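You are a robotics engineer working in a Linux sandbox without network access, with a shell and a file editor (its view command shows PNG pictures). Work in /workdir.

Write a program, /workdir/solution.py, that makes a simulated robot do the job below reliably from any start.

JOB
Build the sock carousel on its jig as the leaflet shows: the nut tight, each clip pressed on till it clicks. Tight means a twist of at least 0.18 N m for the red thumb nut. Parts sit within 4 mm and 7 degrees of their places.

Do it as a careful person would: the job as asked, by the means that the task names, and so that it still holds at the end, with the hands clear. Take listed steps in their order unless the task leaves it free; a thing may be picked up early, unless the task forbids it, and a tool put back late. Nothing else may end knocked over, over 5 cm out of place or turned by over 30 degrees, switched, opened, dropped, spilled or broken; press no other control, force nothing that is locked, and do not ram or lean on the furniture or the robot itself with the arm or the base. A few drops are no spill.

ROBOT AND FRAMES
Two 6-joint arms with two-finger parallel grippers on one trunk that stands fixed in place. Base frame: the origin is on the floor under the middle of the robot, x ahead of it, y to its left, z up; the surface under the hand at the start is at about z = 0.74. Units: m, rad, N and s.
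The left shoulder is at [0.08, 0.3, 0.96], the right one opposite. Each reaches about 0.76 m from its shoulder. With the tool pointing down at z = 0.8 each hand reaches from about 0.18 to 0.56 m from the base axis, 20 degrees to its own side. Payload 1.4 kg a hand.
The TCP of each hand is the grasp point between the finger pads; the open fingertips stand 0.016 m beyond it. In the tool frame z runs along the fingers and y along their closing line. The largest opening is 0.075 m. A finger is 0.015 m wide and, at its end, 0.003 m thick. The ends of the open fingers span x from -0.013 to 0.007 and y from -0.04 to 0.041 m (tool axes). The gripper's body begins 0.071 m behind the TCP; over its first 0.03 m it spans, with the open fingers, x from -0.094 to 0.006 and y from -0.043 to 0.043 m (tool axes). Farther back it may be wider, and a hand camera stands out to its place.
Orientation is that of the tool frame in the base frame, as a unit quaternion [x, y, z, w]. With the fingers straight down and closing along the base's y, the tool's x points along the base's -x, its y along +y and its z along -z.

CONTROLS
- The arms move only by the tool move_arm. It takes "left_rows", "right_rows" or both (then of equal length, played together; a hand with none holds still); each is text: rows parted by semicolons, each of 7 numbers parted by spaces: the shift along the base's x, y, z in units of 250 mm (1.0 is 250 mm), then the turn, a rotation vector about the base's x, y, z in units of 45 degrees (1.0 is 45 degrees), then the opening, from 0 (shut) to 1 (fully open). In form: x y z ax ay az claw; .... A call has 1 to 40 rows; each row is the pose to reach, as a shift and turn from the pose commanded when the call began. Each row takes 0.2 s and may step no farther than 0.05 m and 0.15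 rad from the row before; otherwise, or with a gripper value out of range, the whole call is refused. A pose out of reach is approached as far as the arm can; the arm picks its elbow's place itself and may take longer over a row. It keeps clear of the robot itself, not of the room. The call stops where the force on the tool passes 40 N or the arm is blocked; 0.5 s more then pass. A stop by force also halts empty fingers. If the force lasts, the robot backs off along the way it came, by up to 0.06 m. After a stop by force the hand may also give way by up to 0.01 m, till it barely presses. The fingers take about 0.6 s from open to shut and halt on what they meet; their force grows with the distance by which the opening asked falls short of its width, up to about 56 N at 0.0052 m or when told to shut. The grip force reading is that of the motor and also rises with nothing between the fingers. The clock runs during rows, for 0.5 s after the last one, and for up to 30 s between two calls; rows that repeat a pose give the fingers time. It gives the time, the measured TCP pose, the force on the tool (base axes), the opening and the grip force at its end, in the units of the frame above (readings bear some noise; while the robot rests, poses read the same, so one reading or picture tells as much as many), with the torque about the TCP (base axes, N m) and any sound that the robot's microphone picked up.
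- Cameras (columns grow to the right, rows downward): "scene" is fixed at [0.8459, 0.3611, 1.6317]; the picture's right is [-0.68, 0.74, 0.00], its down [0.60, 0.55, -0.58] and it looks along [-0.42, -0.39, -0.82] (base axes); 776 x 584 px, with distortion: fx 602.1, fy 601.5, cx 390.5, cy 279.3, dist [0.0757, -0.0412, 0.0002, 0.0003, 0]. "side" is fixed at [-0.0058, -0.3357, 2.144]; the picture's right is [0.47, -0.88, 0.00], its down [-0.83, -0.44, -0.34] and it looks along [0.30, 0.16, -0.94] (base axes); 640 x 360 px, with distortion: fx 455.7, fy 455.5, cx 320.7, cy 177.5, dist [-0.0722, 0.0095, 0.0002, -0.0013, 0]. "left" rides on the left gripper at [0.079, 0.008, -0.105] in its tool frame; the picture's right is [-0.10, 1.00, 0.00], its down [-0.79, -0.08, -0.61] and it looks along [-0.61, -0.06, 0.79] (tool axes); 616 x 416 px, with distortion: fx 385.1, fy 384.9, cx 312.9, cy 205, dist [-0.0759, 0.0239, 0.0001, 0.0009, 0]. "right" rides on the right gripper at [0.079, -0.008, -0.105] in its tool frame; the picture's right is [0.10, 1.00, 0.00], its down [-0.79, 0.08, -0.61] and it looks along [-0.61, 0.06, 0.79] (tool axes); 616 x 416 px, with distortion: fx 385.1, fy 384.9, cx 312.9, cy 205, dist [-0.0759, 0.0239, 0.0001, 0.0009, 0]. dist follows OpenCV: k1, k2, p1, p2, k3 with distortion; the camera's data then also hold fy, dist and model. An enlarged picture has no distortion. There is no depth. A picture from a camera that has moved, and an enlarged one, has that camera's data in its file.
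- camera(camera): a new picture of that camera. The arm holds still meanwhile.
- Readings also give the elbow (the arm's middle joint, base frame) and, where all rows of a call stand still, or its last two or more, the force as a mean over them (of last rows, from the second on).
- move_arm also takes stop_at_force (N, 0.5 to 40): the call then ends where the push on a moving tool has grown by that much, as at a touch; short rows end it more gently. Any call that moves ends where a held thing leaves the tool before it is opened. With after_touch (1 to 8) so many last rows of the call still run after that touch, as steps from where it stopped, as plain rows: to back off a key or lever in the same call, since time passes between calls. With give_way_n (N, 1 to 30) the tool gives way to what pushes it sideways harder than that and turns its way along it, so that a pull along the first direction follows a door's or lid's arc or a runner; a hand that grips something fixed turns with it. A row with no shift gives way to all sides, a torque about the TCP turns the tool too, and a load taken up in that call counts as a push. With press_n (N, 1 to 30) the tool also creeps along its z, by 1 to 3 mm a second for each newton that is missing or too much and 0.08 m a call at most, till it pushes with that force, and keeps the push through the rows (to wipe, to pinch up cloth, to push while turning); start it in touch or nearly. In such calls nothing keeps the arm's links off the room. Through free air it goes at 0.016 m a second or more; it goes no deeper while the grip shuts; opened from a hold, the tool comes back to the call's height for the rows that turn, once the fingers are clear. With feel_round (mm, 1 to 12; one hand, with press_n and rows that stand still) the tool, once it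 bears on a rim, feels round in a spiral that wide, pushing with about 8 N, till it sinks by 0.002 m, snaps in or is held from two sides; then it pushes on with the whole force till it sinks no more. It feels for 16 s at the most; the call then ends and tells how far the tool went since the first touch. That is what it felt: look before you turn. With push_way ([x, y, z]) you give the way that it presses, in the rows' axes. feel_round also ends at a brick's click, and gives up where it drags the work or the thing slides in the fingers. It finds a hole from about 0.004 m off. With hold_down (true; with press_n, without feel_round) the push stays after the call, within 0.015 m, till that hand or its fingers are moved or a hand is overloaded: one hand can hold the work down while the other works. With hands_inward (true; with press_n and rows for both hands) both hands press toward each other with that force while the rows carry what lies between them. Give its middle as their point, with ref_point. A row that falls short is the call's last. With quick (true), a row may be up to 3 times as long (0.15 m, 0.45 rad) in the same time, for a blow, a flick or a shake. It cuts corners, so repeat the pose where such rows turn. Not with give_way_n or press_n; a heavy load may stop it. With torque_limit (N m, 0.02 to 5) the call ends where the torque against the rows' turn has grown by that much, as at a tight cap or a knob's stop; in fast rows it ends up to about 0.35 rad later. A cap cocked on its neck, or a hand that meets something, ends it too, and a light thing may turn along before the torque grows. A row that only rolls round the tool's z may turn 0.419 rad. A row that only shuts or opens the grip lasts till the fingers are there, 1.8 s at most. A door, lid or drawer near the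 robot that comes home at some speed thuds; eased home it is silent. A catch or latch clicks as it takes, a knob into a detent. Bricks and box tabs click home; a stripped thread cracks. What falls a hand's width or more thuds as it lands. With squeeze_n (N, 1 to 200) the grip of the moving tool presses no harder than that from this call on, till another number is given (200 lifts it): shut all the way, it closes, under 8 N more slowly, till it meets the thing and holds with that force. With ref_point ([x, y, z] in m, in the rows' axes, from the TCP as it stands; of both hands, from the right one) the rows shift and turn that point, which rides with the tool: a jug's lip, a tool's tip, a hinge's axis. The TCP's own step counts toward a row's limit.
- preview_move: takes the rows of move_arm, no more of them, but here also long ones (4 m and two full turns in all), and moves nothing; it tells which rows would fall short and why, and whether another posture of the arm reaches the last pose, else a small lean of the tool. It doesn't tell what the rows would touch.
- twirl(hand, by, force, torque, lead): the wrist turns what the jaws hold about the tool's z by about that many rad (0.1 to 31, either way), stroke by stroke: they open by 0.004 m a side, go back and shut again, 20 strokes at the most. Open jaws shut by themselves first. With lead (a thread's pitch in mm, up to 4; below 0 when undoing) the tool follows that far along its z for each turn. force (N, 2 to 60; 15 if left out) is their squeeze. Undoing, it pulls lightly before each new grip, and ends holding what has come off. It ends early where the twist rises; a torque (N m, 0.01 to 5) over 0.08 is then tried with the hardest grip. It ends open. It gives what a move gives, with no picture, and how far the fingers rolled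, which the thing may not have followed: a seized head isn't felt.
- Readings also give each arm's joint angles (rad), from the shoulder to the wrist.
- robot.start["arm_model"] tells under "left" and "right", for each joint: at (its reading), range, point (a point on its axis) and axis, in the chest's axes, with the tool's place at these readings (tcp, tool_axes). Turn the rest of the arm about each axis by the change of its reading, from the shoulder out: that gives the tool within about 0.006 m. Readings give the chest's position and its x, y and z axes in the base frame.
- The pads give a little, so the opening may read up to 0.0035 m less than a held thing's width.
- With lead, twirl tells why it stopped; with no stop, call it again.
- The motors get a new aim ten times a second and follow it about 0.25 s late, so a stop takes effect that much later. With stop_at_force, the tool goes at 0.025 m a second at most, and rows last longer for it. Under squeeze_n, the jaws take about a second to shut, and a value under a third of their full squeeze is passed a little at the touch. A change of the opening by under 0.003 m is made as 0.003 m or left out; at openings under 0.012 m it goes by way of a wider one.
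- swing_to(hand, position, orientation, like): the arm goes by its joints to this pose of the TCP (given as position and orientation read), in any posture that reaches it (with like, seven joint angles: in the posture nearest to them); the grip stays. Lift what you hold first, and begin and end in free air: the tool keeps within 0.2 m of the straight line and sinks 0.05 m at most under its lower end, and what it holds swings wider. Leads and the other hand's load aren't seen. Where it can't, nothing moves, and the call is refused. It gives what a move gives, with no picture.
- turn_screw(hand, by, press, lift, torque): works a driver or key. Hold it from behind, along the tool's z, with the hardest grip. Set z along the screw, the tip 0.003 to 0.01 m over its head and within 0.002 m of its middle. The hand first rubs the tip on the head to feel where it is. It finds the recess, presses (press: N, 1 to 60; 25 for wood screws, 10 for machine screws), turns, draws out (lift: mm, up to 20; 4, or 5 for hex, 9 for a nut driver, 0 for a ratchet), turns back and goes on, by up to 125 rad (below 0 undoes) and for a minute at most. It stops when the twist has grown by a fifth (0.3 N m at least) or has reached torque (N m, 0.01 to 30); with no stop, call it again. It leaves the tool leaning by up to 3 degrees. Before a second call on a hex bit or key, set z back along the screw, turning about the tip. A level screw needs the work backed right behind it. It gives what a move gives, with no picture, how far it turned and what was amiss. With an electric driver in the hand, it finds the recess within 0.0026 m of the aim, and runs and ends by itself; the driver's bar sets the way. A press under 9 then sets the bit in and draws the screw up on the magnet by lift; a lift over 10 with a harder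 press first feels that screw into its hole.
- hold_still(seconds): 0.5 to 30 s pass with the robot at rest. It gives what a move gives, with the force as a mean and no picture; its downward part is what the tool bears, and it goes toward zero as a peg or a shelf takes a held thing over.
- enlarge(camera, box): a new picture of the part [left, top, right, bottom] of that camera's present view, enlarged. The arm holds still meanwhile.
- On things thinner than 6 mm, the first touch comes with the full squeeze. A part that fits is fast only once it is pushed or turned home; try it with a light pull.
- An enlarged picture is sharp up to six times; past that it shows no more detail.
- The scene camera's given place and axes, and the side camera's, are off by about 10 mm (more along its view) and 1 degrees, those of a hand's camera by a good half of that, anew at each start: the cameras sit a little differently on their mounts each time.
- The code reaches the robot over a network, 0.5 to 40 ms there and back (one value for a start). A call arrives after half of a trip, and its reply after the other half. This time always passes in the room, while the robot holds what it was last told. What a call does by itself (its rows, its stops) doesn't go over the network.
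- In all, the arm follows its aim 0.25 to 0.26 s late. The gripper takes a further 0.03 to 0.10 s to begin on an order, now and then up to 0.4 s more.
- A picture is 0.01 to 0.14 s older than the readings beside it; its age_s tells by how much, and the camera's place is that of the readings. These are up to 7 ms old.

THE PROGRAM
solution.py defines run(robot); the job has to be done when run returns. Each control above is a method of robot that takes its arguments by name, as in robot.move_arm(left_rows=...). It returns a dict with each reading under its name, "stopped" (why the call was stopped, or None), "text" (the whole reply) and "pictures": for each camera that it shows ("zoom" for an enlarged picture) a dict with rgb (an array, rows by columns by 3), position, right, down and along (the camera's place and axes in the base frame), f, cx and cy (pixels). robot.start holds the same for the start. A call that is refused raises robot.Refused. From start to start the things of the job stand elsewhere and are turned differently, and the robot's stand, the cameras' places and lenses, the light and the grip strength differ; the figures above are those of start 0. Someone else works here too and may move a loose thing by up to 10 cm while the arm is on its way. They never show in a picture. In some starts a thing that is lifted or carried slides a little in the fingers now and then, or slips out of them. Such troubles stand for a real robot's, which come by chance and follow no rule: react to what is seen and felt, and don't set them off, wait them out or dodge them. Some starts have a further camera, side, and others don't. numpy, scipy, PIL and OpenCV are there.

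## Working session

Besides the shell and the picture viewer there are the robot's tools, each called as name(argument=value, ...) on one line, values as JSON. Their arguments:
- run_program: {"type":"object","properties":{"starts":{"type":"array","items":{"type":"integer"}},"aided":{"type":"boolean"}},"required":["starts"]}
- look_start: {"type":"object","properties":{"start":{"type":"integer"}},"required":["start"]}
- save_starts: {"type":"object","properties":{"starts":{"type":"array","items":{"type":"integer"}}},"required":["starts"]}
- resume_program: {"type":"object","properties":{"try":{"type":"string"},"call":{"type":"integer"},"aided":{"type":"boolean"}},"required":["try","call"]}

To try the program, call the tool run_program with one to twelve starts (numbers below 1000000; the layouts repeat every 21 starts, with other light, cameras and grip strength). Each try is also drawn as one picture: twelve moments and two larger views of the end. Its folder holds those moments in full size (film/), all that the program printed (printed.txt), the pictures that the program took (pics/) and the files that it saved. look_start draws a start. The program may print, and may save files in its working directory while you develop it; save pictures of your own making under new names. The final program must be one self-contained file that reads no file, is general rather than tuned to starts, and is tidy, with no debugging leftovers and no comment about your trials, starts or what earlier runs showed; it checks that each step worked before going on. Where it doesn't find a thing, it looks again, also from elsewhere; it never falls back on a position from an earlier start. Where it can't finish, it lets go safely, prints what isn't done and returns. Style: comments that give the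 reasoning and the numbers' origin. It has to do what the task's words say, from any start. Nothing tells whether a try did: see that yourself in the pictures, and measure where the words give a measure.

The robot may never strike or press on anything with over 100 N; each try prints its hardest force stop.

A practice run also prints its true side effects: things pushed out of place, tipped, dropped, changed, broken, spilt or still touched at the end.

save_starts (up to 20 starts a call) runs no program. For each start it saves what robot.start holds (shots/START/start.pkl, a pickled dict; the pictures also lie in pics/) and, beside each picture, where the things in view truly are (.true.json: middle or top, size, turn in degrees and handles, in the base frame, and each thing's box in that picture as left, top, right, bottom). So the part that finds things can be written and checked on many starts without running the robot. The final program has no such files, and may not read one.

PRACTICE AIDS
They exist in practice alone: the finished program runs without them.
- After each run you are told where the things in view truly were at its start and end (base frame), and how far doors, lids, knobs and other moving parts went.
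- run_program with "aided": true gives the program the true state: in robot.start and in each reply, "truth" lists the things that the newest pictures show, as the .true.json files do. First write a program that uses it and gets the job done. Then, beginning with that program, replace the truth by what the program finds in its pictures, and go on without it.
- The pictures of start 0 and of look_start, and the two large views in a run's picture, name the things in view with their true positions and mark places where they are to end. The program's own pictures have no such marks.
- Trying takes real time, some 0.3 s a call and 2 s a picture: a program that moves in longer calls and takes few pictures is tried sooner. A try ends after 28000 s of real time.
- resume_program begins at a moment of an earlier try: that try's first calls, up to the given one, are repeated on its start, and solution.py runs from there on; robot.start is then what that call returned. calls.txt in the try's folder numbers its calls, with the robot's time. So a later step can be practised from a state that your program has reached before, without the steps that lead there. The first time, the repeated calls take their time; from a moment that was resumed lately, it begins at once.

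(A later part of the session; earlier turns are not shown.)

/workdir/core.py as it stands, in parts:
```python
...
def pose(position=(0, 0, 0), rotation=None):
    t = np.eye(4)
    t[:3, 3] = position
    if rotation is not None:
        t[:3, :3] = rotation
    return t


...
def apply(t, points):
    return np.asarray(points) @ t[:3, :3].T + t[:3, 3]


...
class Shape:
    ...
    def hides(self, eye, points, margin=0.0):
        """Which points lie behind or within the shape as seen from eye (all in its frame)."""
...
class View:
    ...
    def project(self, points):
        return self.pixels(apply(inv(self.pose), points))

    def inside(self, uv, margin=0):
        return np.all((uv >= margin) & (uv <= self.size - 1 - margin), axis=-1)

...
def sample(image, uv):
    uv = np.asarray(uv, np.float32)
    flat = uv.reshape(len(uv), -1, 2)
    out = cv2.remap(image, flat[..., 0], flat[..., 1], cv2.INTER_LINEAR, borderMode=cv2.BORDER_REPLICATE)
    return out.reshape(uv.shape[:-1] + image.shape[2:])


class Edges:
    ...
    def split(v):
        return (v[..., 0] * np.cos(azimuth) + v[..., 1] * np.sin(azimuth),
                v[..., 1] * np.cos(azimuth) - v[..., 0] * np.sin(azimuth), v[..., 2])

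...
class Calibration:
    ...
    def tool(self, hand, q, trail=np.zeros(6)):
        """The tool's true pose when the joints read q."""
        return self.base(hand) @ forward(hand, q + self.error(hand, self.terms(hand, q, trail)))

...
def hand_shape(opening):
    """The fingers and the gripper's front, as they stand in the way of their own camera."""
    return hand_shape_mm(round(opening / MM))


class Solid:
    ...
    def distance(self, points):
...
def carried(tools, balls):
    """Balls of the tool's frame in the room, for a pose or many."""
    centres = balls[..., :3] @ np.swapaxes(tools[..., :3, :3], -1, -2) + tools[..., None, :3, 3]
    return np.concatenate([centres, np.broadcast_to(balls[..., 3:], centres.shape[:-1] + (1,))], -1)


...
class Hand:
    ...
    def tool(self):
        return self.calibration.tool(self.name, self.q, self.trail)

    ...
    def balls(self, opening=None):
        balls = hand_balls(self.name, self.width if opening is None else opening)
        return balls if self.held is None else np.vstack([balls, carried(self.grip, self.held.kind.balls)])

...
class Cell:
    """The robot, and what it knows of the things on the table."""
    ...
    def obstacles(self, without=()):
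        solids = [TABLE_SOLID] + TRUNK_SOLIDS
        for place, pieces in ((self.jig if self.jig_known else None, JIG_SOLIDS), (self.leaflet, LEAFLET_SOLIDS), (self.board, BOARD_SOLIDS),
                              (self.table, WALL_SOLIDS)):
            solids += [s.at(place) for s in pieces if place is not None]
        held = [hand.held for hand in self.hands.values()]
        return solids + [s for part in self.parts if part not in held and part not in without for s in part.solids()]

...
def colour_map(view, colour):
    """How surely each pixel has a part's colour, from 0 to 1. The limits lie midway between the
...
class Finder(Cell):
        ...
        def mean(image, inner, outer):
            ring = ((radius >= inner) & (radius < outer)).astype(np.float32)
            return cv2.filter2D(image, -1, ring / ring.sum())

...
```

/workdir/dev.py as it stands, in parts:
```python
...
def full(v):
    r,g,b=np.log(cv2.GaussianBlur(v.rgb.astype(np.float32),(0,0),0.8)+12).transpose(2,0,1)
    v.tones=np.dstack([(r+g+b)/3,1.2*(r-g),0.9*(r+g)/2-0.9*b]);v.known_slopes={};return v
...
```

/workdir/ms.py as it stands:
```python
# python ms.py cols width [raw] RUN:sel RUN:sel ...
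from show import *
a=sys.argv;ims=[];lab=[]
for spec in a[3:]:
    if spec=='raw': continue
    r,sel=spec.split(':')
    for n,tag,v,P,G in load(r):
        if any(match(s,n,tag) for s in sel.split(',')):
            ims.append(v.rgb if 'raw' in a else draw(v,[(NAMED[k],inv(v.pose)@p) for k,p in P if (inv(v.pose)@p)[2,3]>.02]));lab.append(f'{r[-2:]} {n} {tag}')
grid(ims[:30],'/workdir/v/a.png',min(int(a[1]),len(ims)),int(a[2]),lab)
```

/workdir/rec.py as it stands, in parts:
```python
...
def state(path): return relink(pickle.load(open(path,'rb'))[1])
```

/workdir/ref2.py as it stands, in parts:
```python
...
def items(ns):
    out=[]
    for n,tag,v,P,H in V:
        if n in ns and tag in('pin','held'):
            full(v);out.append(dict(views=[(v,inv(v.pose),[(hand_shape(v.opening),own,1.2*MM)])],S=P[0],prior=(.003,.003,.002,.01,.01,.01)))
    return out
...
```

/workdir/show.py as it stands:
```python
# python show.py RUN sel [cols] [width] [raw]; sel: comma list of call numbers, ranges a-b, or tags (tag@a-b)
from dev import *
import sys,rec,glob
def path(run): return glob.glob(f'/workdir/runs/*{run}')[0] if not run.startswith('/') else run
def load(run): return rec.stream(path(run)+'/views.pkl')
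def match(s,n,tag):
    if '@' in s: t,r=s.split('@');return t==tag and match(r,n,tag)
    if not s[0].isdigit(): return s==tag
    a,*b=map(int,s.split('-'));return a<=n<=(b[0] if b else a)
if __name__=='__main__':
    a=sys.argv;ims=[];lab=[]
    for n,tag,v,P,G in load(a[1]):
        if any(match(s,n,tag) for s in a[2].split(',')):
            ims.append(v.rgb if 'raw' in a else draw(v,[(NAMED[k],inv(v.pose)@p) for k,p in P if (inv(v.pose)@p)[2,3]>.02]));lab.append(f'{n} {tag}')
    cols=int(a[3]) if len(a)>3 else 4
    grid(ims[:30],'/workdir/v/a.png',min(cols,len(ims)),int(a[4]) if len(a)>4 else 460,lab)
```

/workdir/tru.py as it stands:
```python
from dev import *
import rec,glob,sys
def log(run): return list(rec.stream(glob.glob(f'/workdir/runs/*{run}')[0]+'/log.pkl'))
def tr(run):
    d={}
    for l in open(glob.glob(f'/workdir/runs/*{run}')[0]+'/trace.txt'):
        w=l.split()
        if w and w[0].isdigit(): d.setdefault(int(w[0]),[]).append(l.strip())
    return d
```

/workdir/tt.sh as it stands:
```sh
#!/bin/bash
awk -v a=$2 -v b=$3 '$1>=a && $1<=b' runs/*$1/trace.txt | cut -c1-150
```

resume_program(try="033_start60", call=116)

```text
start 60: the program ran to its end; ended at 221 s after 13 calls; force stops 1, the hardest at 40 N; side effects: none; picture: runs/035_start60/film.png
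truly, at the start (base frame, m): carousel arm middle [0.514, 0.142, 0.75], turned 42.0 degrees; carousel arm middle [0.538, -0.144, 0.75], turned -93.0 degrees; carousel arm middle [0.293, 0.174, 0.75], turned -115.0 degrees; carousel arm middle [0.227, 0.423, 0.75], turned -3.0 degrees; carousel arm middle [0.472, 0.26, 0.75], turned -169.0 degrees; clamp disc middle [0.232, 0.059, 0.746], turned 35.0 degrees; red thumb nut middle [0.187, 0.261, 0.748], turned -128.0 degrees; yellow sock clip middle [0.492, -0.275, 0.746], turned 35.0 degrees; yellow sock clip middle [0.199, -0.31, 0.746], turned 33.0 degrees; yellow sock clip middle [0.234, -0.292, 0.746], turned 133.0 degrees; yellow sock clip middle [0.175, -0.397, 0.746], turned 97.0 degrees; yellow sock clip middle [0.272, -0.421, 0.758], turned 50.0 degrees; blue sock clip middle [0.347, -0.368, 0.76], turned -139.0 degrees; blue sock clip middle [0.18, -0.132, 0.748], turned 160.0 degrees; blue sock clip middle [0.358, -0.269, 0.748], turned -62.0 degrees; blue sock clip middle [0.441, -0.45, 0.76], turned -173.0 degrees
truly, at the end (base frame, m): carousel arm middle [0.514, 0.142, 0.75], turned 42.0 degrees; carousel arm middle [0.385, -0.172, 0.83], turned -75.0 degrees; carousel arm middle [0.293, 0.174, 0.75], turned -115.0 degrees; carousel arm middle [0.227, 0.423, 0.75], turned -3.0 degrees; carousel arm middle [0.472, 0.26, 0.75], turned -169.0 degrees; clamp disc middle [0.232, 0.059, 0.746], turned 35.0 degrees; red thumb nut middle [0.187, 0.261, 0.748], turned -128.0 degrees; yellow sock clip middle [0.492, -0.275, 0.746], turned 35.0 degrees; yellow sock clip middle [0.199, -0.31, 0.746], turned 33.0 degrees; yellow sock clip middle [0.239, -0.28, 0.746], turned 142.0 degrees; yellow sock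 clip middle [0.175, -0.397, 0.746], turned 97.0 degrees; yellow sock clip middle [0.272, -0.421, 0.758], turned 50.0 degrees; blue sock clip middle [0.347, -0.368, 0.76], turned -139.0 degrees; blue sock clip middle [0.18, -0.132, 0.748], turned 160.0 degrees; blue sock clip middle [0.358, -0.269, 0.748], turned -62.0 degrees; blue sock clip middle [0.441, -0.45, 0.76], turned -173.0 degrees
CRASH Trouble('the arm was stopped: stopped in row 2 (right hand): the force on the tool passed its limit at 40 N (the readings are from after the stop); the commanded pose is now the measured one')
[1, 0, 0, 0, 0] 129 calls, wall 21 cpu 1 []
```

```bash
cd /workdir && cut -c1-900 runs/035_start60/trace.txt
```

```text
120 pre [ 4.7  2.  -0.2 -0.2 -2.6  2.2] [ 11.6   7.6   3.6  -0.4  -4.4  -8.4 -12.4 -16.4 -20.4 -24.4] right hand would fall short: row 25, 26, 27, 28, 29, 30, 31, 32, 33, 34, 35, 36, 37, 38, 39 (row 25: the arm would meet the robot's body; short by 0.004 m and 0.0 rad; no clear posture reaches the last pose from here; it does with the tool turned by [0.017, 0.244, 0.105] rad about the base axes)
125 pre [ 5.2  2.4 -1.  -0.  -2.6  2.6] [ 18.5  14.5  10.5   6.5   2.5  -1.5  -5.5  -9.5 -13.5 -17.5] right hand would fall short: row 32, 33, 34, 35, 36, 37, 38, 39 (row 32: the arm would meet the robot's body; short by 0.004 m and 0.0 rad; no clear posture reaches the last pose from here; it does with the tool turned by [0.017, 0.262, 0.052] rad about the base axes)
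129   ! stopped in row 2 (right hand): the force on the tool passed its limit at 40 N (the readings are from after the stop); the commanded pose is now the measured one None
Traceback (most recent call last):
  File "/workdir/dev.py", line 77, in dev_run
    action(c) if action else c.build()
    ~~~~~~^^^
  File "solution.py", line 11, in action
    c.go(h,backed(t,.05));h.settle(t,2*MM)
                          ~~~~~~~~^^^^^^^^
  File "/workdir/core.py", line 1028, in settle
    raise Trouble("the arm was stopped: " + str(self.reply["stopped"]))
core.Trouble: the arm was stopped: stopped in row 2 (right hand): the force on the tool passed its limit at 40 N (the readings are from after the stop); the commanded pose is now the measured one
```

```bash
cd /workdir && ./tt.sh 033_start58 200 300 | head -60; echo ...; ./tt.sh 033_start58 480 540 | head -40
```

```text
202 seen [1, 1, 1, 5, 5]
202 plan arm True 0.229 right [6. 0. 0.] [23.5  0.  17.4] 0.03 [279.1  14.1 750.1] [ 436.1 -150.   820. ]
208 seen [1, 1, 1, 5, 5]
208 plan arm True 1.298 right [6. 0. 0.] [38.5 -0.  17.4] 0.03 [330.4   4.3 751. ] [ 436.1 -150.   820. ]
210 seen [0, 1, 1, 5, 5]
213 seen [1, 1, 1, 5, 5]
213 plan arm True 0.225 right [6. 0. 0.] [23.5 -0.  17.4] 0.03 [279.6  16.  750.5] [ 436.1 -150.   820. ]
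216 seen [1, 1, 1, 5, 5]
216 plan arm True 1.239 right [6. 0. 0.] [38.5  0.  17.4] 0.03 [330.3   4.2 751.8] [ 436.1 -150.   820. ]
218 seen [0, 1, 1, 5, 5]
222 seen [1, 1, 1, 5, 5]
222 plan arm True 0.229 right [6. 0. 0.] [23.5  0.  17.4] 0.03 [275.2  11.6 749.8] [ 436.1 -150.   820. ]
226 seen [1, 1, 1, 5, 5]
226 plan arm True 1.256 right [6. 0. 0.] [38.5  0.  17.4] 0.03 [330.8   4.3 751.7] [ 436.1 -150.   820. ]
228 seen [1, 1, 1, 5, 5]
229 pin [22. 40.] 1.0 0.224 [334.8   3.8 751.9] 0.108
229 plan arm False 1.492 right [6. 0. 0.] [20.5 -0.  17.4] 0.03 [334.8   3.8 751.9] [286.8   6.3 740. ]
231 seen [1, 1, 1, 5, 5]
232 pin [38. 49.] 0.75 0.823 [331.4   4.8 752.2] -0.796
232 plan arm True 1.23 right [6. 0. 0.] [38.5  0.  17.4] 0.03 [331.4   4.8 752.2] [ 436.1 -150.   820. ]
234 seen [0, 1, 1, 5, 5]
237 seen [1, 1, 1, 5, 5]
237 plan arm True 0.523 right [6. 0. 0.] [23.5 -0.  17.4] 0.03 [309.   10.3 749.9] [ 436.1 -150.   820. ]
240 seen [0, 1, 1, 5, 5]
244 seen [1, 1, 1, 5, 5]
244 plan arm True 0.24 right [6. 0. 0.] [23.5  0.  17.4] 0.03 [277.6  13.6 749.5] [ 436.1 -150.   820. ]
248 seen [1, 1, 1, 5, 5]
248 TROUBLE no arm could be fetched
248 step fit 1 x arm sim 383 wall 585 cpu 36
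248 plan arm True 1.255 right [6. 0. 0.] [38.5  0.  17.4] 0.03 [331.3   3.9 751.6] [ 436.1 -150.   820. ]
250 seen [0, 1, 1, 5, 5]
254 seen [1, 1, 1, 5, 5]
254 plan arm True 1.266 right [6. 0. 0.] [23.5  0.  17.4] 0.03 [279.   13.1 749.6] [ 436.1 -150.   820. ]
258 seen [1, 1, 1, 5, 5]
258 plan arm True 1.258 right [6. 0. 0.] [38.5  0.  17.4] 0.03 [330.6   4.3 751.4] [ 436.1 -150.   820. ]
260 seen [0, 1, 1, 5, 5]
263 seen [0, 1, 1, 5, 5]
268 seen [1, 1, 1, 5, 5]
268 plan arm True 1.268 right [6. 0. 0.] [23.5  0.  17.4] 0.03 [280.9  14.2 749.6] [ 436.1 -150.   820. ]
274 seen [1, 1, 1, 5, 5]
274 plan arm True 1.267 right [6. 0. 0.] [38.5 -0.  17.4] 0.03 [331.    4.1 751.4] [ 436.1 -150.   820. ]
276 seen [0, 1, 1, 5, 5]
280 seen [1, 1, 1, 5, 5]
280 plan arm True 1.244 right [6. 0. 0.] [23.5  0.  17.4] 0.03 [278.3  13.7 750.4] [ 436.1 -150.   820. ]
284 seen [1, 1, 1, 5, 5]
284 plan arm True 1.24 right [6. 0. 0.] [38.5 -0.  17.4] 0.03 [330.2   4.6 751.6] [ 436.1 -150.   820. ]
286 seen [1, 1, 1, 5, 5]
287 pin [21. 19.] 1.0 0.316 [334.    3.9 751.7] -0.213
291 seen [1, 1, 1, 5, 5]
291 plan arm True 1.271 right [6. 0. 0.] [23.5  0.  17.4] 0.03 [279.   13.2 749.8] [ 436.1 -150.   820. ]
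295 seen [1, 1, 1, 5, 5]
295 plan arm True 1.257 right [6. 0. 0.] [38.5  0.  17.4] 0.03 [331.3   4.1 751.2] [ 436.1 -150.   820. ]
297 seen [1, 1, 1, 5, 5]
298 pin [22. 20.] 1.0 0.299 [334.6   3.5 751.9] -0.134
...
481 seen [1, 1, 1, 4, 5]
482 pin [57. 60.] 0.733 0.977 [ 352.7 -193.2  832.9] 3.737
482 plan arm False 0.927 right [12.  0.  0.] [39.6  0.  17.6] 0.03 [ 352.7 -193.2  832.9] [386.3  93.3 740. ]
484 seen [1, 1, 1, 4, 5]
485 pin [41. 44.] 1.0 0.983 [ 355.4 -192.5  830.4] -0.336
485 plan arm True 0.6 right [0. 0. 0.] [21.5  0.  17. ] 0.03 [ 355.4 -192.5  830.4] [ 398.2 -162.2  820. ]
487 seen [1, 1, 1, 4, 5]
488 pin [57. 59.] 0.75 0.978 [ 354.2 -192.3  831.4] 2.08
488 plan arm False 1.487 right [0. 0. 0.] [37.5  0.  17. ] 0.03 [ 354.2 -192.3  831.4] [253.7 186.8 740. ]
490 seen [1, 1, 1, 5, 5]
491 pin [43. 44.] 1.0 0.983 [ 355.9 -191.3  830.2] -0.289
491 plan arm True 0.6 right [0. 0. 0.] [21.5  0.  17. ] 0.03 [ 355.9 -191.3  830.2] [ 398.2 -162.2  820. ]
493 seen [1, 1, 1, 4, 5]
494 pin [56. 60.] 0.717 0.977 [ 353.2 -193.1  832.8] 3.343
494 plan arm False 0.927 right [12.  0.  0.] [39.6  0.  17.6] 0.03 [ 353.2 -193.1  832.8] [386.3  93.3 740. ]
496 seen [1, 1, 1, 5, 5]
497 pin [42. 43.] 1.0 0.983 [ 355.1 -191.2  830.2] -0.124
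497 TROUBLE no arm could be fetched
497 step fit 1 x arm sim 701 wall 1093 cpu 120
497 plan arm True 0.6 right [0. 0. 0.] [21.5  0.  17. ] 0.03 [ 355.1 -191.2  830.2] [ 398.2 -162.2  820. ]
499 seen [1, 1, 1, 5, 5]
500 pin [59. 61.] 0.733 0.977 [ 352.9 -192.9  832.4] 3.204
500 plan arm False 0.768 right [-12.   0.   0.] [64.4  0.  18. ] 0.03 [ 352.9 -192.9  832.4] [293.7 146.8 740. ]
502 seen [1, 1, 1, 5, 5]
503 pin [55. 55.] 0.9 0.962 [ 352.3 -193.5  831.9] 2.376
507 take [ 1.   0.4  0.3  3.  -1.2 -0.4] 0.013 53.1 [-1.  -0.1  3.3]
510 held 0.45 0.45 [ 0.1 -0.7 -0.8 -0.1  0.9 -0.4] 12.9 0.0
513 set [-1.  -2.5  2.7 -0.4 -0.2 -0.1] 6.167 [-0.9 -0.1  2.3]
517 plan arm True 0.623 right [-6.  0.  0.] [22.5 -0.  17.6] 0.03 [340. 120. 750.] [ 398.2 -162.2  820. ]
520 seen [1, 1, 1, 5, 5]
521 pin [62. 72.] 0.717 0.923 [344.3 116.3 751.9] -0.436
521 plan arm True 0.633 right [-12.   0.   0.] [23.6  0.  18. ] 0.03 [344.3 116.3 751.9] [ 398.2 -162.2  820. ]
524 seen [1, 1, 1, 5, 5]
525 pin [88. 73.] 0.683 0.991 [343.5 117.1 752. ] 0.835
528 take [-0.3 -0.4 -0.5 -6.1 -1.5  3.5] 0.013 53.2 [-1.3 -2.2  0.5]
533 held 0.71 0.71 [-1.  -0.1 -0.7  0.4 -0.9 -0.3] 12.9 0.1
533 target 0.37 566 [ 0.1 -0.  -0.1  0.  -0.  -0.5] [-0.4  0.4 -1.4]
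534 tap [0. 0.] [0.9 0.6] -3.861 0.5
535 more [0.5 0.4] -8.376 3.5
540 target 0.74 197 [ 0.6 -0.4  0.2  0.   0.   0. ] [-0.3  0.3 -1.9]
```

```bash
cd /workdir && python ms.py 4 420 033_start58:seen@200-232,pin@229-232,pin@482-488; ./tt.sh 033_start58 300 482 | grep -v " seen \| plan \| pin " | head -40; python - <<'E'
from tru import *
L=log('033_start58')
last=None
for n,name,kw,o in L:
    if 'truth' in o and n<560:
        t=o['truth'];t=t if isinstance(t,list) else list(t.values())
        s=[(np.round(np.array(x['middle'])*1000).tolist(),x.get('turn')) for x in t if 'arm' in x['name'] and abs(x['middle'][0]-.31)<.06 and abs(x['middle'][1])<.06]
        if s and s!=last: print(n,s);last=s
E
```

```text
306 TROUBLE no arm could be fetched
306 step fit 1 x arm sim 487 wall 717 cpu 43
350 TROUBLE no arm could be fetched
350 step fit 1 x arm sim 565 wall 830 cpu 67
358 take [ 0.5  0.  -0.1 -3.5 -0.5 -0.7] 0.013 52.7 [ 0.  -1.7  2.3]
364 held 0.59 0.59 [-0.  -0.9  0.2  0.2 -0.1 -0.4] 12.9 0.0
364 target 0.48 41 [ 0.6  0.5  0.7  0.3  0.3 -2.5] [-0.7  0.1  1.1]
365 tap [0. 0.] [ 0.9 -0.2] -3.967 0.5
366 more [ 0.9 -0.3] -8.329 2.7
372 target 0.71 198 [0.6 1.8 0.8 0.  0.  0. ] [-0.4  0.4 -1.4]
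372 arm 0.595 0.963 [-0.6  0.8  0.1]
372 arm 0.296 0.963 [-0.1 -0.4 -0.4]
374 target 0.75 164 [ 0.8  0.4 -0.2  0.   0.   0. ] [-0.4  0.4 -1.4]
374 arm 0.495 0.965 [-0.7  1.  -0.2]
374 arm 0.38 0.485 [-1.6  1.7  0.5]
376 target 0.82 173 [0.2 0.1 0.3 0.  0.  0. ] [-0.4  0.4 -1.4]
376 arm 0.409 0.966 [-0.2 -0.4  0.1]
376 step fit 1 x arm sim 599 wall 879 cpu 69
407 TROUBLE no arm could be fetched
407 step fit 1 x arm sim 632 wall 942 cpu 86
437 TROUBLE no arm could be fetched
437 step fit 1 x arm sim 654 wall 993 cpu 98
467 TROUBLE no arm could be fetched
467 step fit 1 x arm sim 680 wall 1046 cpu 111Traceback (most recent call last):
  File "<stdin>", line 7, in <module>
KeyError: 'middle'
```

View /workdir/v/a.png

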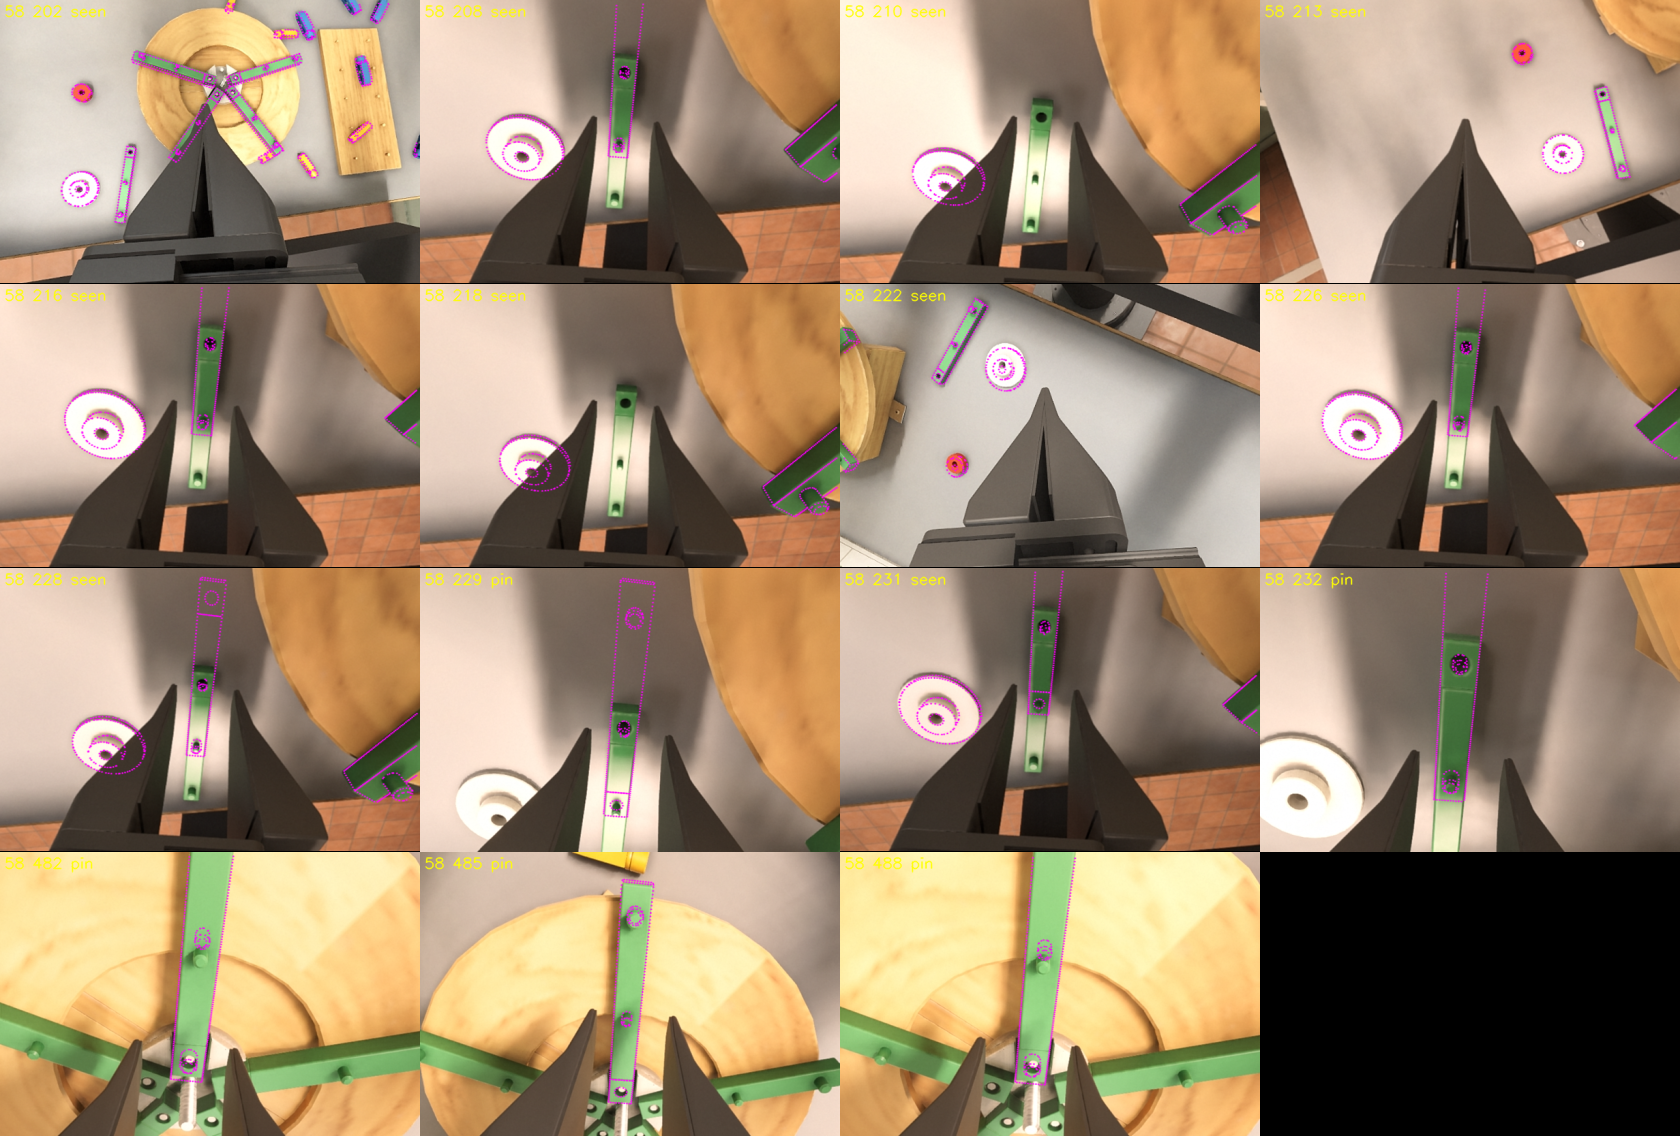

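```bash
cd /workdir && cat show.py | head -20; cat > a5.py <<'E'
from show import *
import glob
Cell.trace=lambda *a:None
rows={}
for r in sorted(glob.glob('runs/033_*')+glob.glob('runs/029_*')):
    r=r[5:];bad=[]
    for n,tag,v,P,G in load(r):
        if tag not in('arm','pin','clip'): continue
        k,p=P[0];kind=next(x for x in KINDS if x.name==k)
        if kind is DISC: continue
        full(v);pts=apply(p,kind.body);uv=v.project(pts);ok=v.inside(uv,3)
        if v.camera in SIDE:
            own=v.pose@inv(MOUNT[v.camera]);ok&=~hand_shape(v.opening).hides(apply(inv(own),v.pose[:3,3]),apply(inv(own),pts),.006)
        if ok.sum()<10: continue
        c=sample(colour_map(v,kind.colour).astype(np.float32),uv[ok][:,None])[:,0];t=sample(v.tones,uv[ok][:,None])[:,0]
        rows.setdefault(kind.colour,[]).append(np.c_[c,t])
        if c.mean()<.7 and tag!='pin' or ((c<.5)&(t[:,0]>5.2)).mean()>.2: bad.append(f'{n}{tag[0]}{kind.colour[0]}:{c.mean():.2f}/{np.exp(np.median(t[c<.5,0]))-12:.0f}')
    print(r,*bad[:14],flush=True)
for k,a in rows.items():
    a=np.vstack(a);L=np.exp(a[:,1])-12
    print(k,[(f'{lo}',int(((L>=lo)&(L<lo+20)).sum()),round(float((a[(L>=lo)&(L<lo+20),0]<.5).mean()),2)) for lo in range(0,256,20) if ((L>=lo)&(L<lo+20)).any()])
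E
OMP_NUM_THREADS=1 python a5.py
```

```text
# python show.py RUN sel [cols] [width] [raw]; sel: comma list of call numbers, ranges a-b, or tags (tag@a-b)
from dev import *
import sys,rec,glob
def path(run): return glob.glob(f'/workdir/runs/*{run}')[0] if not run.startswith('/') else run
def load(run): return rec.stream(path(run)+'/views.pkl')
def match(s,n,tag):
    if '@' in s: t,r=s.split('@');return t==tag and match(r,n,tag)
    if not s[0].isdigit(): return s==tag
    a,*b=map(int,s.split('-'));return a<=n<=(b[0] if b else a)
if __name__=='__main__':
    a=sys.argv;ims=[];lab=[]
    for n,tag,v,P,G in load(a[1]):
        if any(match(s,n,tag) for s in a[2].split(',')):
            ims.append(v.rgb if 'raw' in a else draw(v,[(NAMED[k],inv(v.pose)@p) for k,p in P if (inv(v.pose)@p)[2,3]>.02]));lab.append(f'{n} {tag}')
    cols=int(a[3]) if len(a)>3 else 4
    grid(ims[:30],'/workdir/v/a.png',min(cols,len(ims)),int(a[4]) if len(a)>4 else 460,lab)
029_start33
029_start34 185pg:0.79/202
029_start35
029_start36 879pb:0.53/178
029_start37 80pg:0.71/237 156pg:0.54/242 230pr:0.49/208 1019pb:0.70/216
029_start38
029_start39
029_start40
029_start42
029_start44
029_start45
029_start52
033_start43 1002ag:0.58/95 1002ag:0.54/102 1004ag:0.59/130 1006ag:0.46/97 1006ag:0.38/112
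033_start46 656ag:0.58/73 658ag:0.44/164 940ag:0.60/80 940ag:0.35/58 940ag:0.56/96 942ag:0.52/66 944ag:0.58/54 950cy:0.59/80 958cb:0.28/46
033_start47 737ag:0.69/131 740ag:0.66/100 1043ag:0.60/105 1045ag:0.60/147 1050ag:0.51/87 1052ag:0.62/79 1052ag:0.59/62 1063cb:0.63/109
033_start48 376ag:0.64/202 376ag:0.17/97 620ag:0.68/140 625ag:0.68/128 652ag:0.67/101 652ag:0.32/92 963ag:0.66/103 965ag:0.45/94 967ag:0.57/109 967ag:0.54/81 972ag:0.57/104
033_start49 654ag:0.67/114 969ag:0.56/86 971ag:0.28/91 973ag:0.56/86 975ag:0.52/116 977ag:0.59/107 997cb:0.65/113
033_start50 521ag:0.67/66 797ag:0.70/82 803ag:0.47/129 1087ag:0.66/128 1087ag:0.51/100 1089ag:0.50/128 1089ag:0.51/97 1091ag:0.57/139 1111ag:0.62/141 1113ag:0.61/110 1113ag:0.59/150 1115ag:0.53/93 1139ag:0.51/133 1141ag:0.56/113
033_start51 1056ag:0.55/104 1056ag:0.55/93 1058ag:0.57/96 1058ag:0.23/91 1062ag:0.53/86 1071cb:0.67/126 1075cb:0.56/56
033_start58 229pg:0.20/97 355pg:0.44/206 374ag:0.49/182 449pg:0.70/189 989ag:0.06/212 1274ag:0.53/138 1274ag:0.57/109 1279ag:0.51/93 1283ag:0.54/92 1285ag:0.53/129 1291cb:0.66/97 1293cb:0.27/97 1297cb:0.51/171
033_start59 844ag:0.66/102 846ag:0.35/99 1176ag:0.58/123 1176ag:0.54/89 1176ag:0.16/113 1178ag:0.60/118 1180ag:0.59/111
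033_start60 379ag:0.64/92 665ag:0.52/99 671ag:0.45/97
033_start63 692ag:0.61/124 1050pb:0.72/177 1354ag:0.52/68 1356ag:0.62/103 1358ag:0.55/74 1363ag:0.54/79 1365ag:0.64/87 1386ag:0.53/84 1388ag:0.61/106 1388ag:0.62/65 1390ag:0.43/105 1392ag:0.56/107
033_start66 830ag:0.63/89 1124ag:0.70/94 1126ag:0.58/112 1128ag:0.56/119 1130ag:0.65/113 1132ag:0.64/115 1153ag:0.49/87 1157ag:0.44/102 1159ag:0.60/84 1159ag:0.35/81 1163ag:0.51/95
green [('0', 56, 0.2), ('20', 404, 0.12), ('40', 1868, 0.14), ('60', 5168, 0.1), ('80', 8648, 0.09), ('100', 8896, 0.08), ('120', 6255, 0.08), ('140', 3563, 0.1), ('160', 2054, 0.14), ('180', 796, 0.46), ('200', 362, 0.89), ('220', 261, 0.97), ('240', 156, 1.0)]
red [('0', 93, 0.06), ('20', 128, 0.06), ('40', 382, 0.01), ('60', 534, 0.0), ('80', 418, 0.0), ('100', 180, 0.01), ('120', 127, 0.0), ('140', 21, 0.0), ('160', 1, 0.0), ('180', 8, 1.0), ('200', 25, 1.0), ('220', 2, 1.0)]
yellow [('0', 48, 0.42), ('20', 314, 0.18), ('40', 1118, 0.09), ('60', 3285, 0.04), ('80', 5990, 0.03), ('100', 7743, 0.02), ('120', 5041, 0.02), ('140', 2421, 0.03), ('160', 775, 0.04), ('180', 330, 0.09), ('200', 43, 0.47), ('220', 9, 1.0)]
blue [('0', 122, 0.16), ('20', 570, 0.16), ('40', 3684, 0.08), ('60', 6040, 0.06), ('80', 6451, 0.06), ('100', 4612, 0.06), ('120', 3058, 0.08), ('140', 1433, 0.13), ('160', 351, 0.27), ('180', 123, 0.5), ('200', 36, 0.58), ('220', 23, 1.0), ('240', 15, 1.0)]
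```

```bash
cd /workdir && python ms.py 4 420 033_start58:arm@374,arm@989,pin@355 033_start48:arm@376 033_start59:arm@1176 029_start37:pin@156; ./tt.sh 033_start58 989 991 | head; ./tt.sh 033_start48 455 500 | head -40
```

```text
989 target 0.43 129 [ 1.6 -1.5 -0.4  0.3  0.1  0.2] [ 0.7  1.4 -3. ]
989 arm [-0.1  1.  -0.2]
989 arm [ 0.2 -0.8  1.6]
989 askew [ 1.3  0.  -0.5 -0.5  1.3] [ 1.   1.5 -2.6]
991 target 0.46 39 [ 0.7 -2.1 -0.   0.   0.6 -0.2] [ 1.   1.5 -2.6]
991 clip 0.364 1.0
455 tap [ 0.5 -0.2] [1.3 0.9] -2.175 -1.0
456 more [1.3 0.9] -5.914 1.6
457 target 0.41 444 [-0.7  1.9 -0.3  0.3 -0.2 -0.2] [-0.1 -0.  -3.8]
457 over True [ 1.8  0.3  3.7 -0.1 -0.6  0.1]
458 push [ 0.3 -0.1 -0.3  0.1 -0.7  0.1] [0.9 2.  4.6] 11.1 
459 push [ 0.3 -0.2 -0.9  0.1 -0.7  0.1] [-1.6  0.   7.2] 11.1 
460 push [ 0.4 -0.4 -1.3  0.1 -0.7  0.1] [-2.  -0.3  7.5] 11.1 
461 push [ 0.3 -0.4 -1.8 -0.  -0.5  0.1] [-2.  -1.1  9.6] 11.1 
462 push [ 0.3 -0.3 -2.6  0.  -0.5 -0. ] [-2.6 -0.6 11.9] 11.1 
463 push [ 0.5 -0.1 -2.9  0.1 -0.6 -0.2] [-2.9  0.1 14. ] 11.1 
464   ! None snap
464 push [ 0.4 -0.  -4.   0.1 -0.5 -0.1] [-3.  1. 16.] 11.1 snap
468 step fit 3 x yellow clip sim 686 wall 1142 cpu 31
468 plan yellow clip False 0.17 right [-24.   0.   0.] [-13.1   0.   36.8] 0.028 [ 361.  -276.   757.9] [410.7 -98.9 820. ]
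471 seen [0, 0, 0, 3, 6]
472 pin [64. 21. 36. 26.] 1.0 1.0 [ 365.6 -279.5  759.1] -1.186
474   ! stopped in row 2 (right hand): the force on the tool passed its limit at 40 N (the readings are from after the stop); the commanded pose is no
474 TROUBLE the arm was stopped: stopped in row 2 (right hand): the force on the tool passed its limit at 40 N (the readings are from after the stop);
474 step fit 3 x yellow clip sim 697 wall 1156 cpu 34
474 plan yellow clip False 0.583 right [-24.   0.   0.] [-12.4  -0.   24.1] 0.028 [ 365.6 -279.5  759.1] [410.7 -98.9 820. ]
476 seen [0, 0, 0, 3, 6]
477 pin [59. 21. 37. 18.] 1.0 1.0 [ 366.7 -279.6  758.7] -1.732
481 take [ 0.   1.1 -2.1  1.   0.5 -0.9] 0.013 54.0 [-1.5 -0.6  3. ]
484 held 0.58 0.58 [ 0.3  0.1  0.2 -1.8  1.9  0.8] 12.6 0.051
489 set [ 0.5 -0.5 -3.   0.1  0.   0.2] 3.499 [-0.4  0.2  1.7]
491 plan yellow clip True 0.003 right [6. 0. 0.] [ 1.5  0.  33.4] 0.028 [410.7 -98.9 843.5] [481.7 -69.8 831.2]
494 seen [0, 0, 0, 3, 6]
495 pin [61. 23.] 1.0 1.0 [ 414.2 -103.5  843.8] 57.296
499 take [-0.5  0.7  2.1  3.4 -3.8 -2.2] 0.011 53.7 [-0.2 -0.1 -0.4]
```

View /workdir/v/a.png

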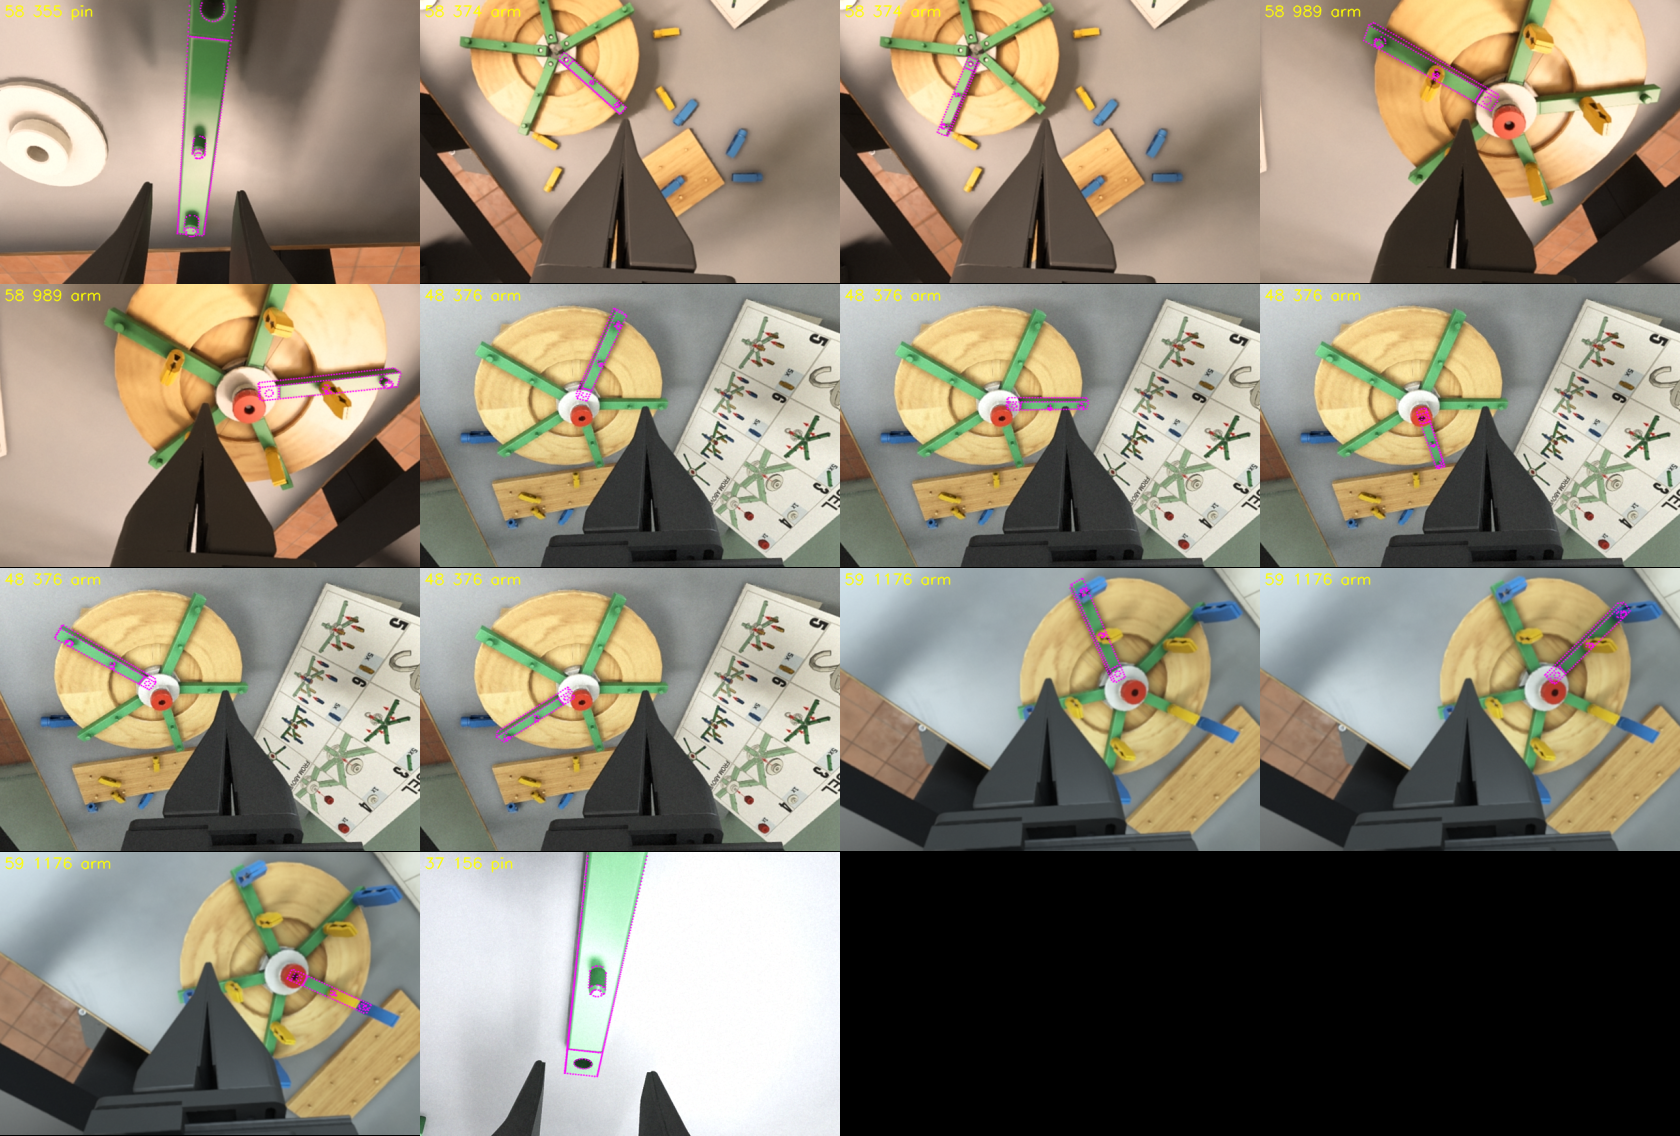

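```bash
cd /workdir && python ms.py 2 700 033_start48:471,472,476,477; python - <<'E'
from tru import *
L=log('033_start48')
for n,name,kw,o in L:
    if 469<=n<=481 and name=='move_arm': print(n,np.round(o['right_position'],4),o['right_wrist_force'],o['right_joint angles'],o['right_grip_width'],len(kw.get('right_rows','').split(';')),kw.get('right_rows','').split(';')[-1])
for n,name,kw,o in L:
    if n in(471,476) and 'truth' in o: print(n,[(x['name'][:6],np.round(np.array(x.get('middle',x.get('position',0)))*1000).tolist()) if 'middle' in x else x for x in o['truth'] if 'clip' in x['name']][:3])
c=rec.state('runs/033_start48/trouble474.pkl');h=c.hands['right']
print(h.tool.round(3),c.attempt[1].round(3))
b=carried(h.tool,h.balls())
for s in c.obstacles():
    d=s.distance(b[:,:3])-b[:,3]
    if d.min()<.012: print((s.place[:3,3]/MM).round(),(s.half/MM).round(),round(d.min()/MM,1),(h.balls()[d.argmin()]/MM).round())
E
```

```text
469 [ 0.349 -0.234  0.825] [-1.0, 0.7, 0.0] [0.332, 0.161, 0.0, 2.316, 0.384, 1.922, 0.684] 0.0271 20  -0.212126 -0.845769 -0.345517 0.600541 -0.504431 -3.169857 0.366667
470 [ 0.34  -0.254  0.809] [1.0, 1.5, 1.0] [0.262, 0.117, 0.0, 2.463, 0.243, 1.939, 0.899] 0.0271 4  -0.032733 -0.083264 -0.068853 0.088683 -0.120463 -0.338870 0.366667
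473 [ 0.351 -0.268  0.786] [-1.9, 0.4, 2.5] [0.187, 0.223, 0.0, 2.464, 0.117, 1.902, 0.84] 0.0271 2  0.054115 -0.052401 -0.095116 0.024819 0.011370 0.000037 0.366667
474 [ 0.357 -0.27   0.775] [0.0, 0.0, 1.7] [0.178, 0.278, 0.0, 2.456, 0.066, 1.901, 0.826] 0.0273 2  0.025470 -0.005687 -0.053153 0.003008 0.003706 0.014883 0.366667
475 [ 0.353 -0.27   0.807] [1.5, 1.2, -1.3] [0.18, 0.161, 0.0, 2.419, 0.23, 1.899, 0.826] 0.0271 2  -0.006745 0.007296 0.137656 0.005575 0.001041 0.008425 0.366667
478 [ 0.366 -0.271  0.788] [1.5, 0.6, -1.1] [0.171, 0.253, 0.0, 2.414, 0.124, 1.901, 0.803] 0.0271 1 0.045273 -0.019191 -0.087357 -0.018264 -0.009135 0.004667 0.366667
479 [ 0.369 -0.279  0.774] [-5.2, 0.0, 4.5] [0.145, 0.312, 0.0, 2.41, 0.07, 1.901, 0.784] 0.0273 3  0.013195 -0.026702 -0.064616 -0.006073 0.009462 -0.009845 0.366667
480 [ 0.369 -0.278  0.774] [-0.9, 0.0, 5.6] [0.152, 0.312, 0.0, 2.41, 0.068, 1.901, 0.785] 0.0273 1 -0.001523 0.010890 -0.009848 0.000737 0.000932 0.000200 0.366667
481 [ 0.368 -0.279  0.774] [-1.5, -0.6, 3.0] [0.15, 0.312, 0.0, 2.41, 0.073, 1.909, 0.789] 0.0126 1 0.000000 0.000000 0.000000 0.000000 0.000000 0.000000 0.000000
471 [{'name': 'yellow sock clip', 'centre': [0.363, -0.277, 0.758], 'size': [0.014, 0.014, 0.047], 'yaw': 142.0, 'tilt': 93, 'foot_top_z': [0.75, 0.766]}, {'name': 'yellow sock clip', 'centre': [0.404, -0.038, 0.856], 'size': [0.014, 0.014, 0.047], 'yaw': 34.0, 'tilt': 0, 'foot_top_z': [0.832, 0.879]}, {'name': 'yellow sock clip', 'centre': [0.372, -0.339, 0.758], 'size': [0.014, 0.014, 0.047], 'yaw': -68.0, 'tilt': 93, 'foot_top_z': [0.75, 0.766]}]
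476 [{'name': 'yellow sock clip', 'centre': [0.363, -0.277, 0.758], 'size': [0.014, 0.014, 0.047], 'yaw': 142.0, 'tilt': 93, 'foot_top_z': [0.75, 0.766]}, {'name': 'yellow sock clip', 'centre': [0.404, -0.038, 0.856], 'size': [0.014, 0.014, 0.047], 'yaw': 34.0, 'tilt': 0, 'foot_top_z': [0.832, 0.879]}, {'name': 'yellow sock clip', 'centre': [0.372, -0.339, 0.758], 'size': [0.014, 0.014, 0.047], 'yaw': -68.0, 'tilt': 93, 'foot_top_z': [0.75, 0.766]}]
[[-0.723  0.618  0.309  0.354]
 [ 0.576  0.786 -0.225 -0.272]
 [-0.382  0.015 -0.924  0.774]
 [ 0.     0.     0.     1.   ]] [[-0.724  0.614  0.313  0.35 ]
 [ 0.564  0.789 -0.244 -0.268]
 [-0.397 -0.    -0.918  0.77 ]
 [ 0.     0.     0.     1.   ]]
[ 444. -291.  746.] [145.  64.   6.] 5.8 [  6. -16.  15.   0.]
[ 362. -276.  759.] [ 6.  6. 18.] 6.6 [-4. 14. 15.  0.]
```

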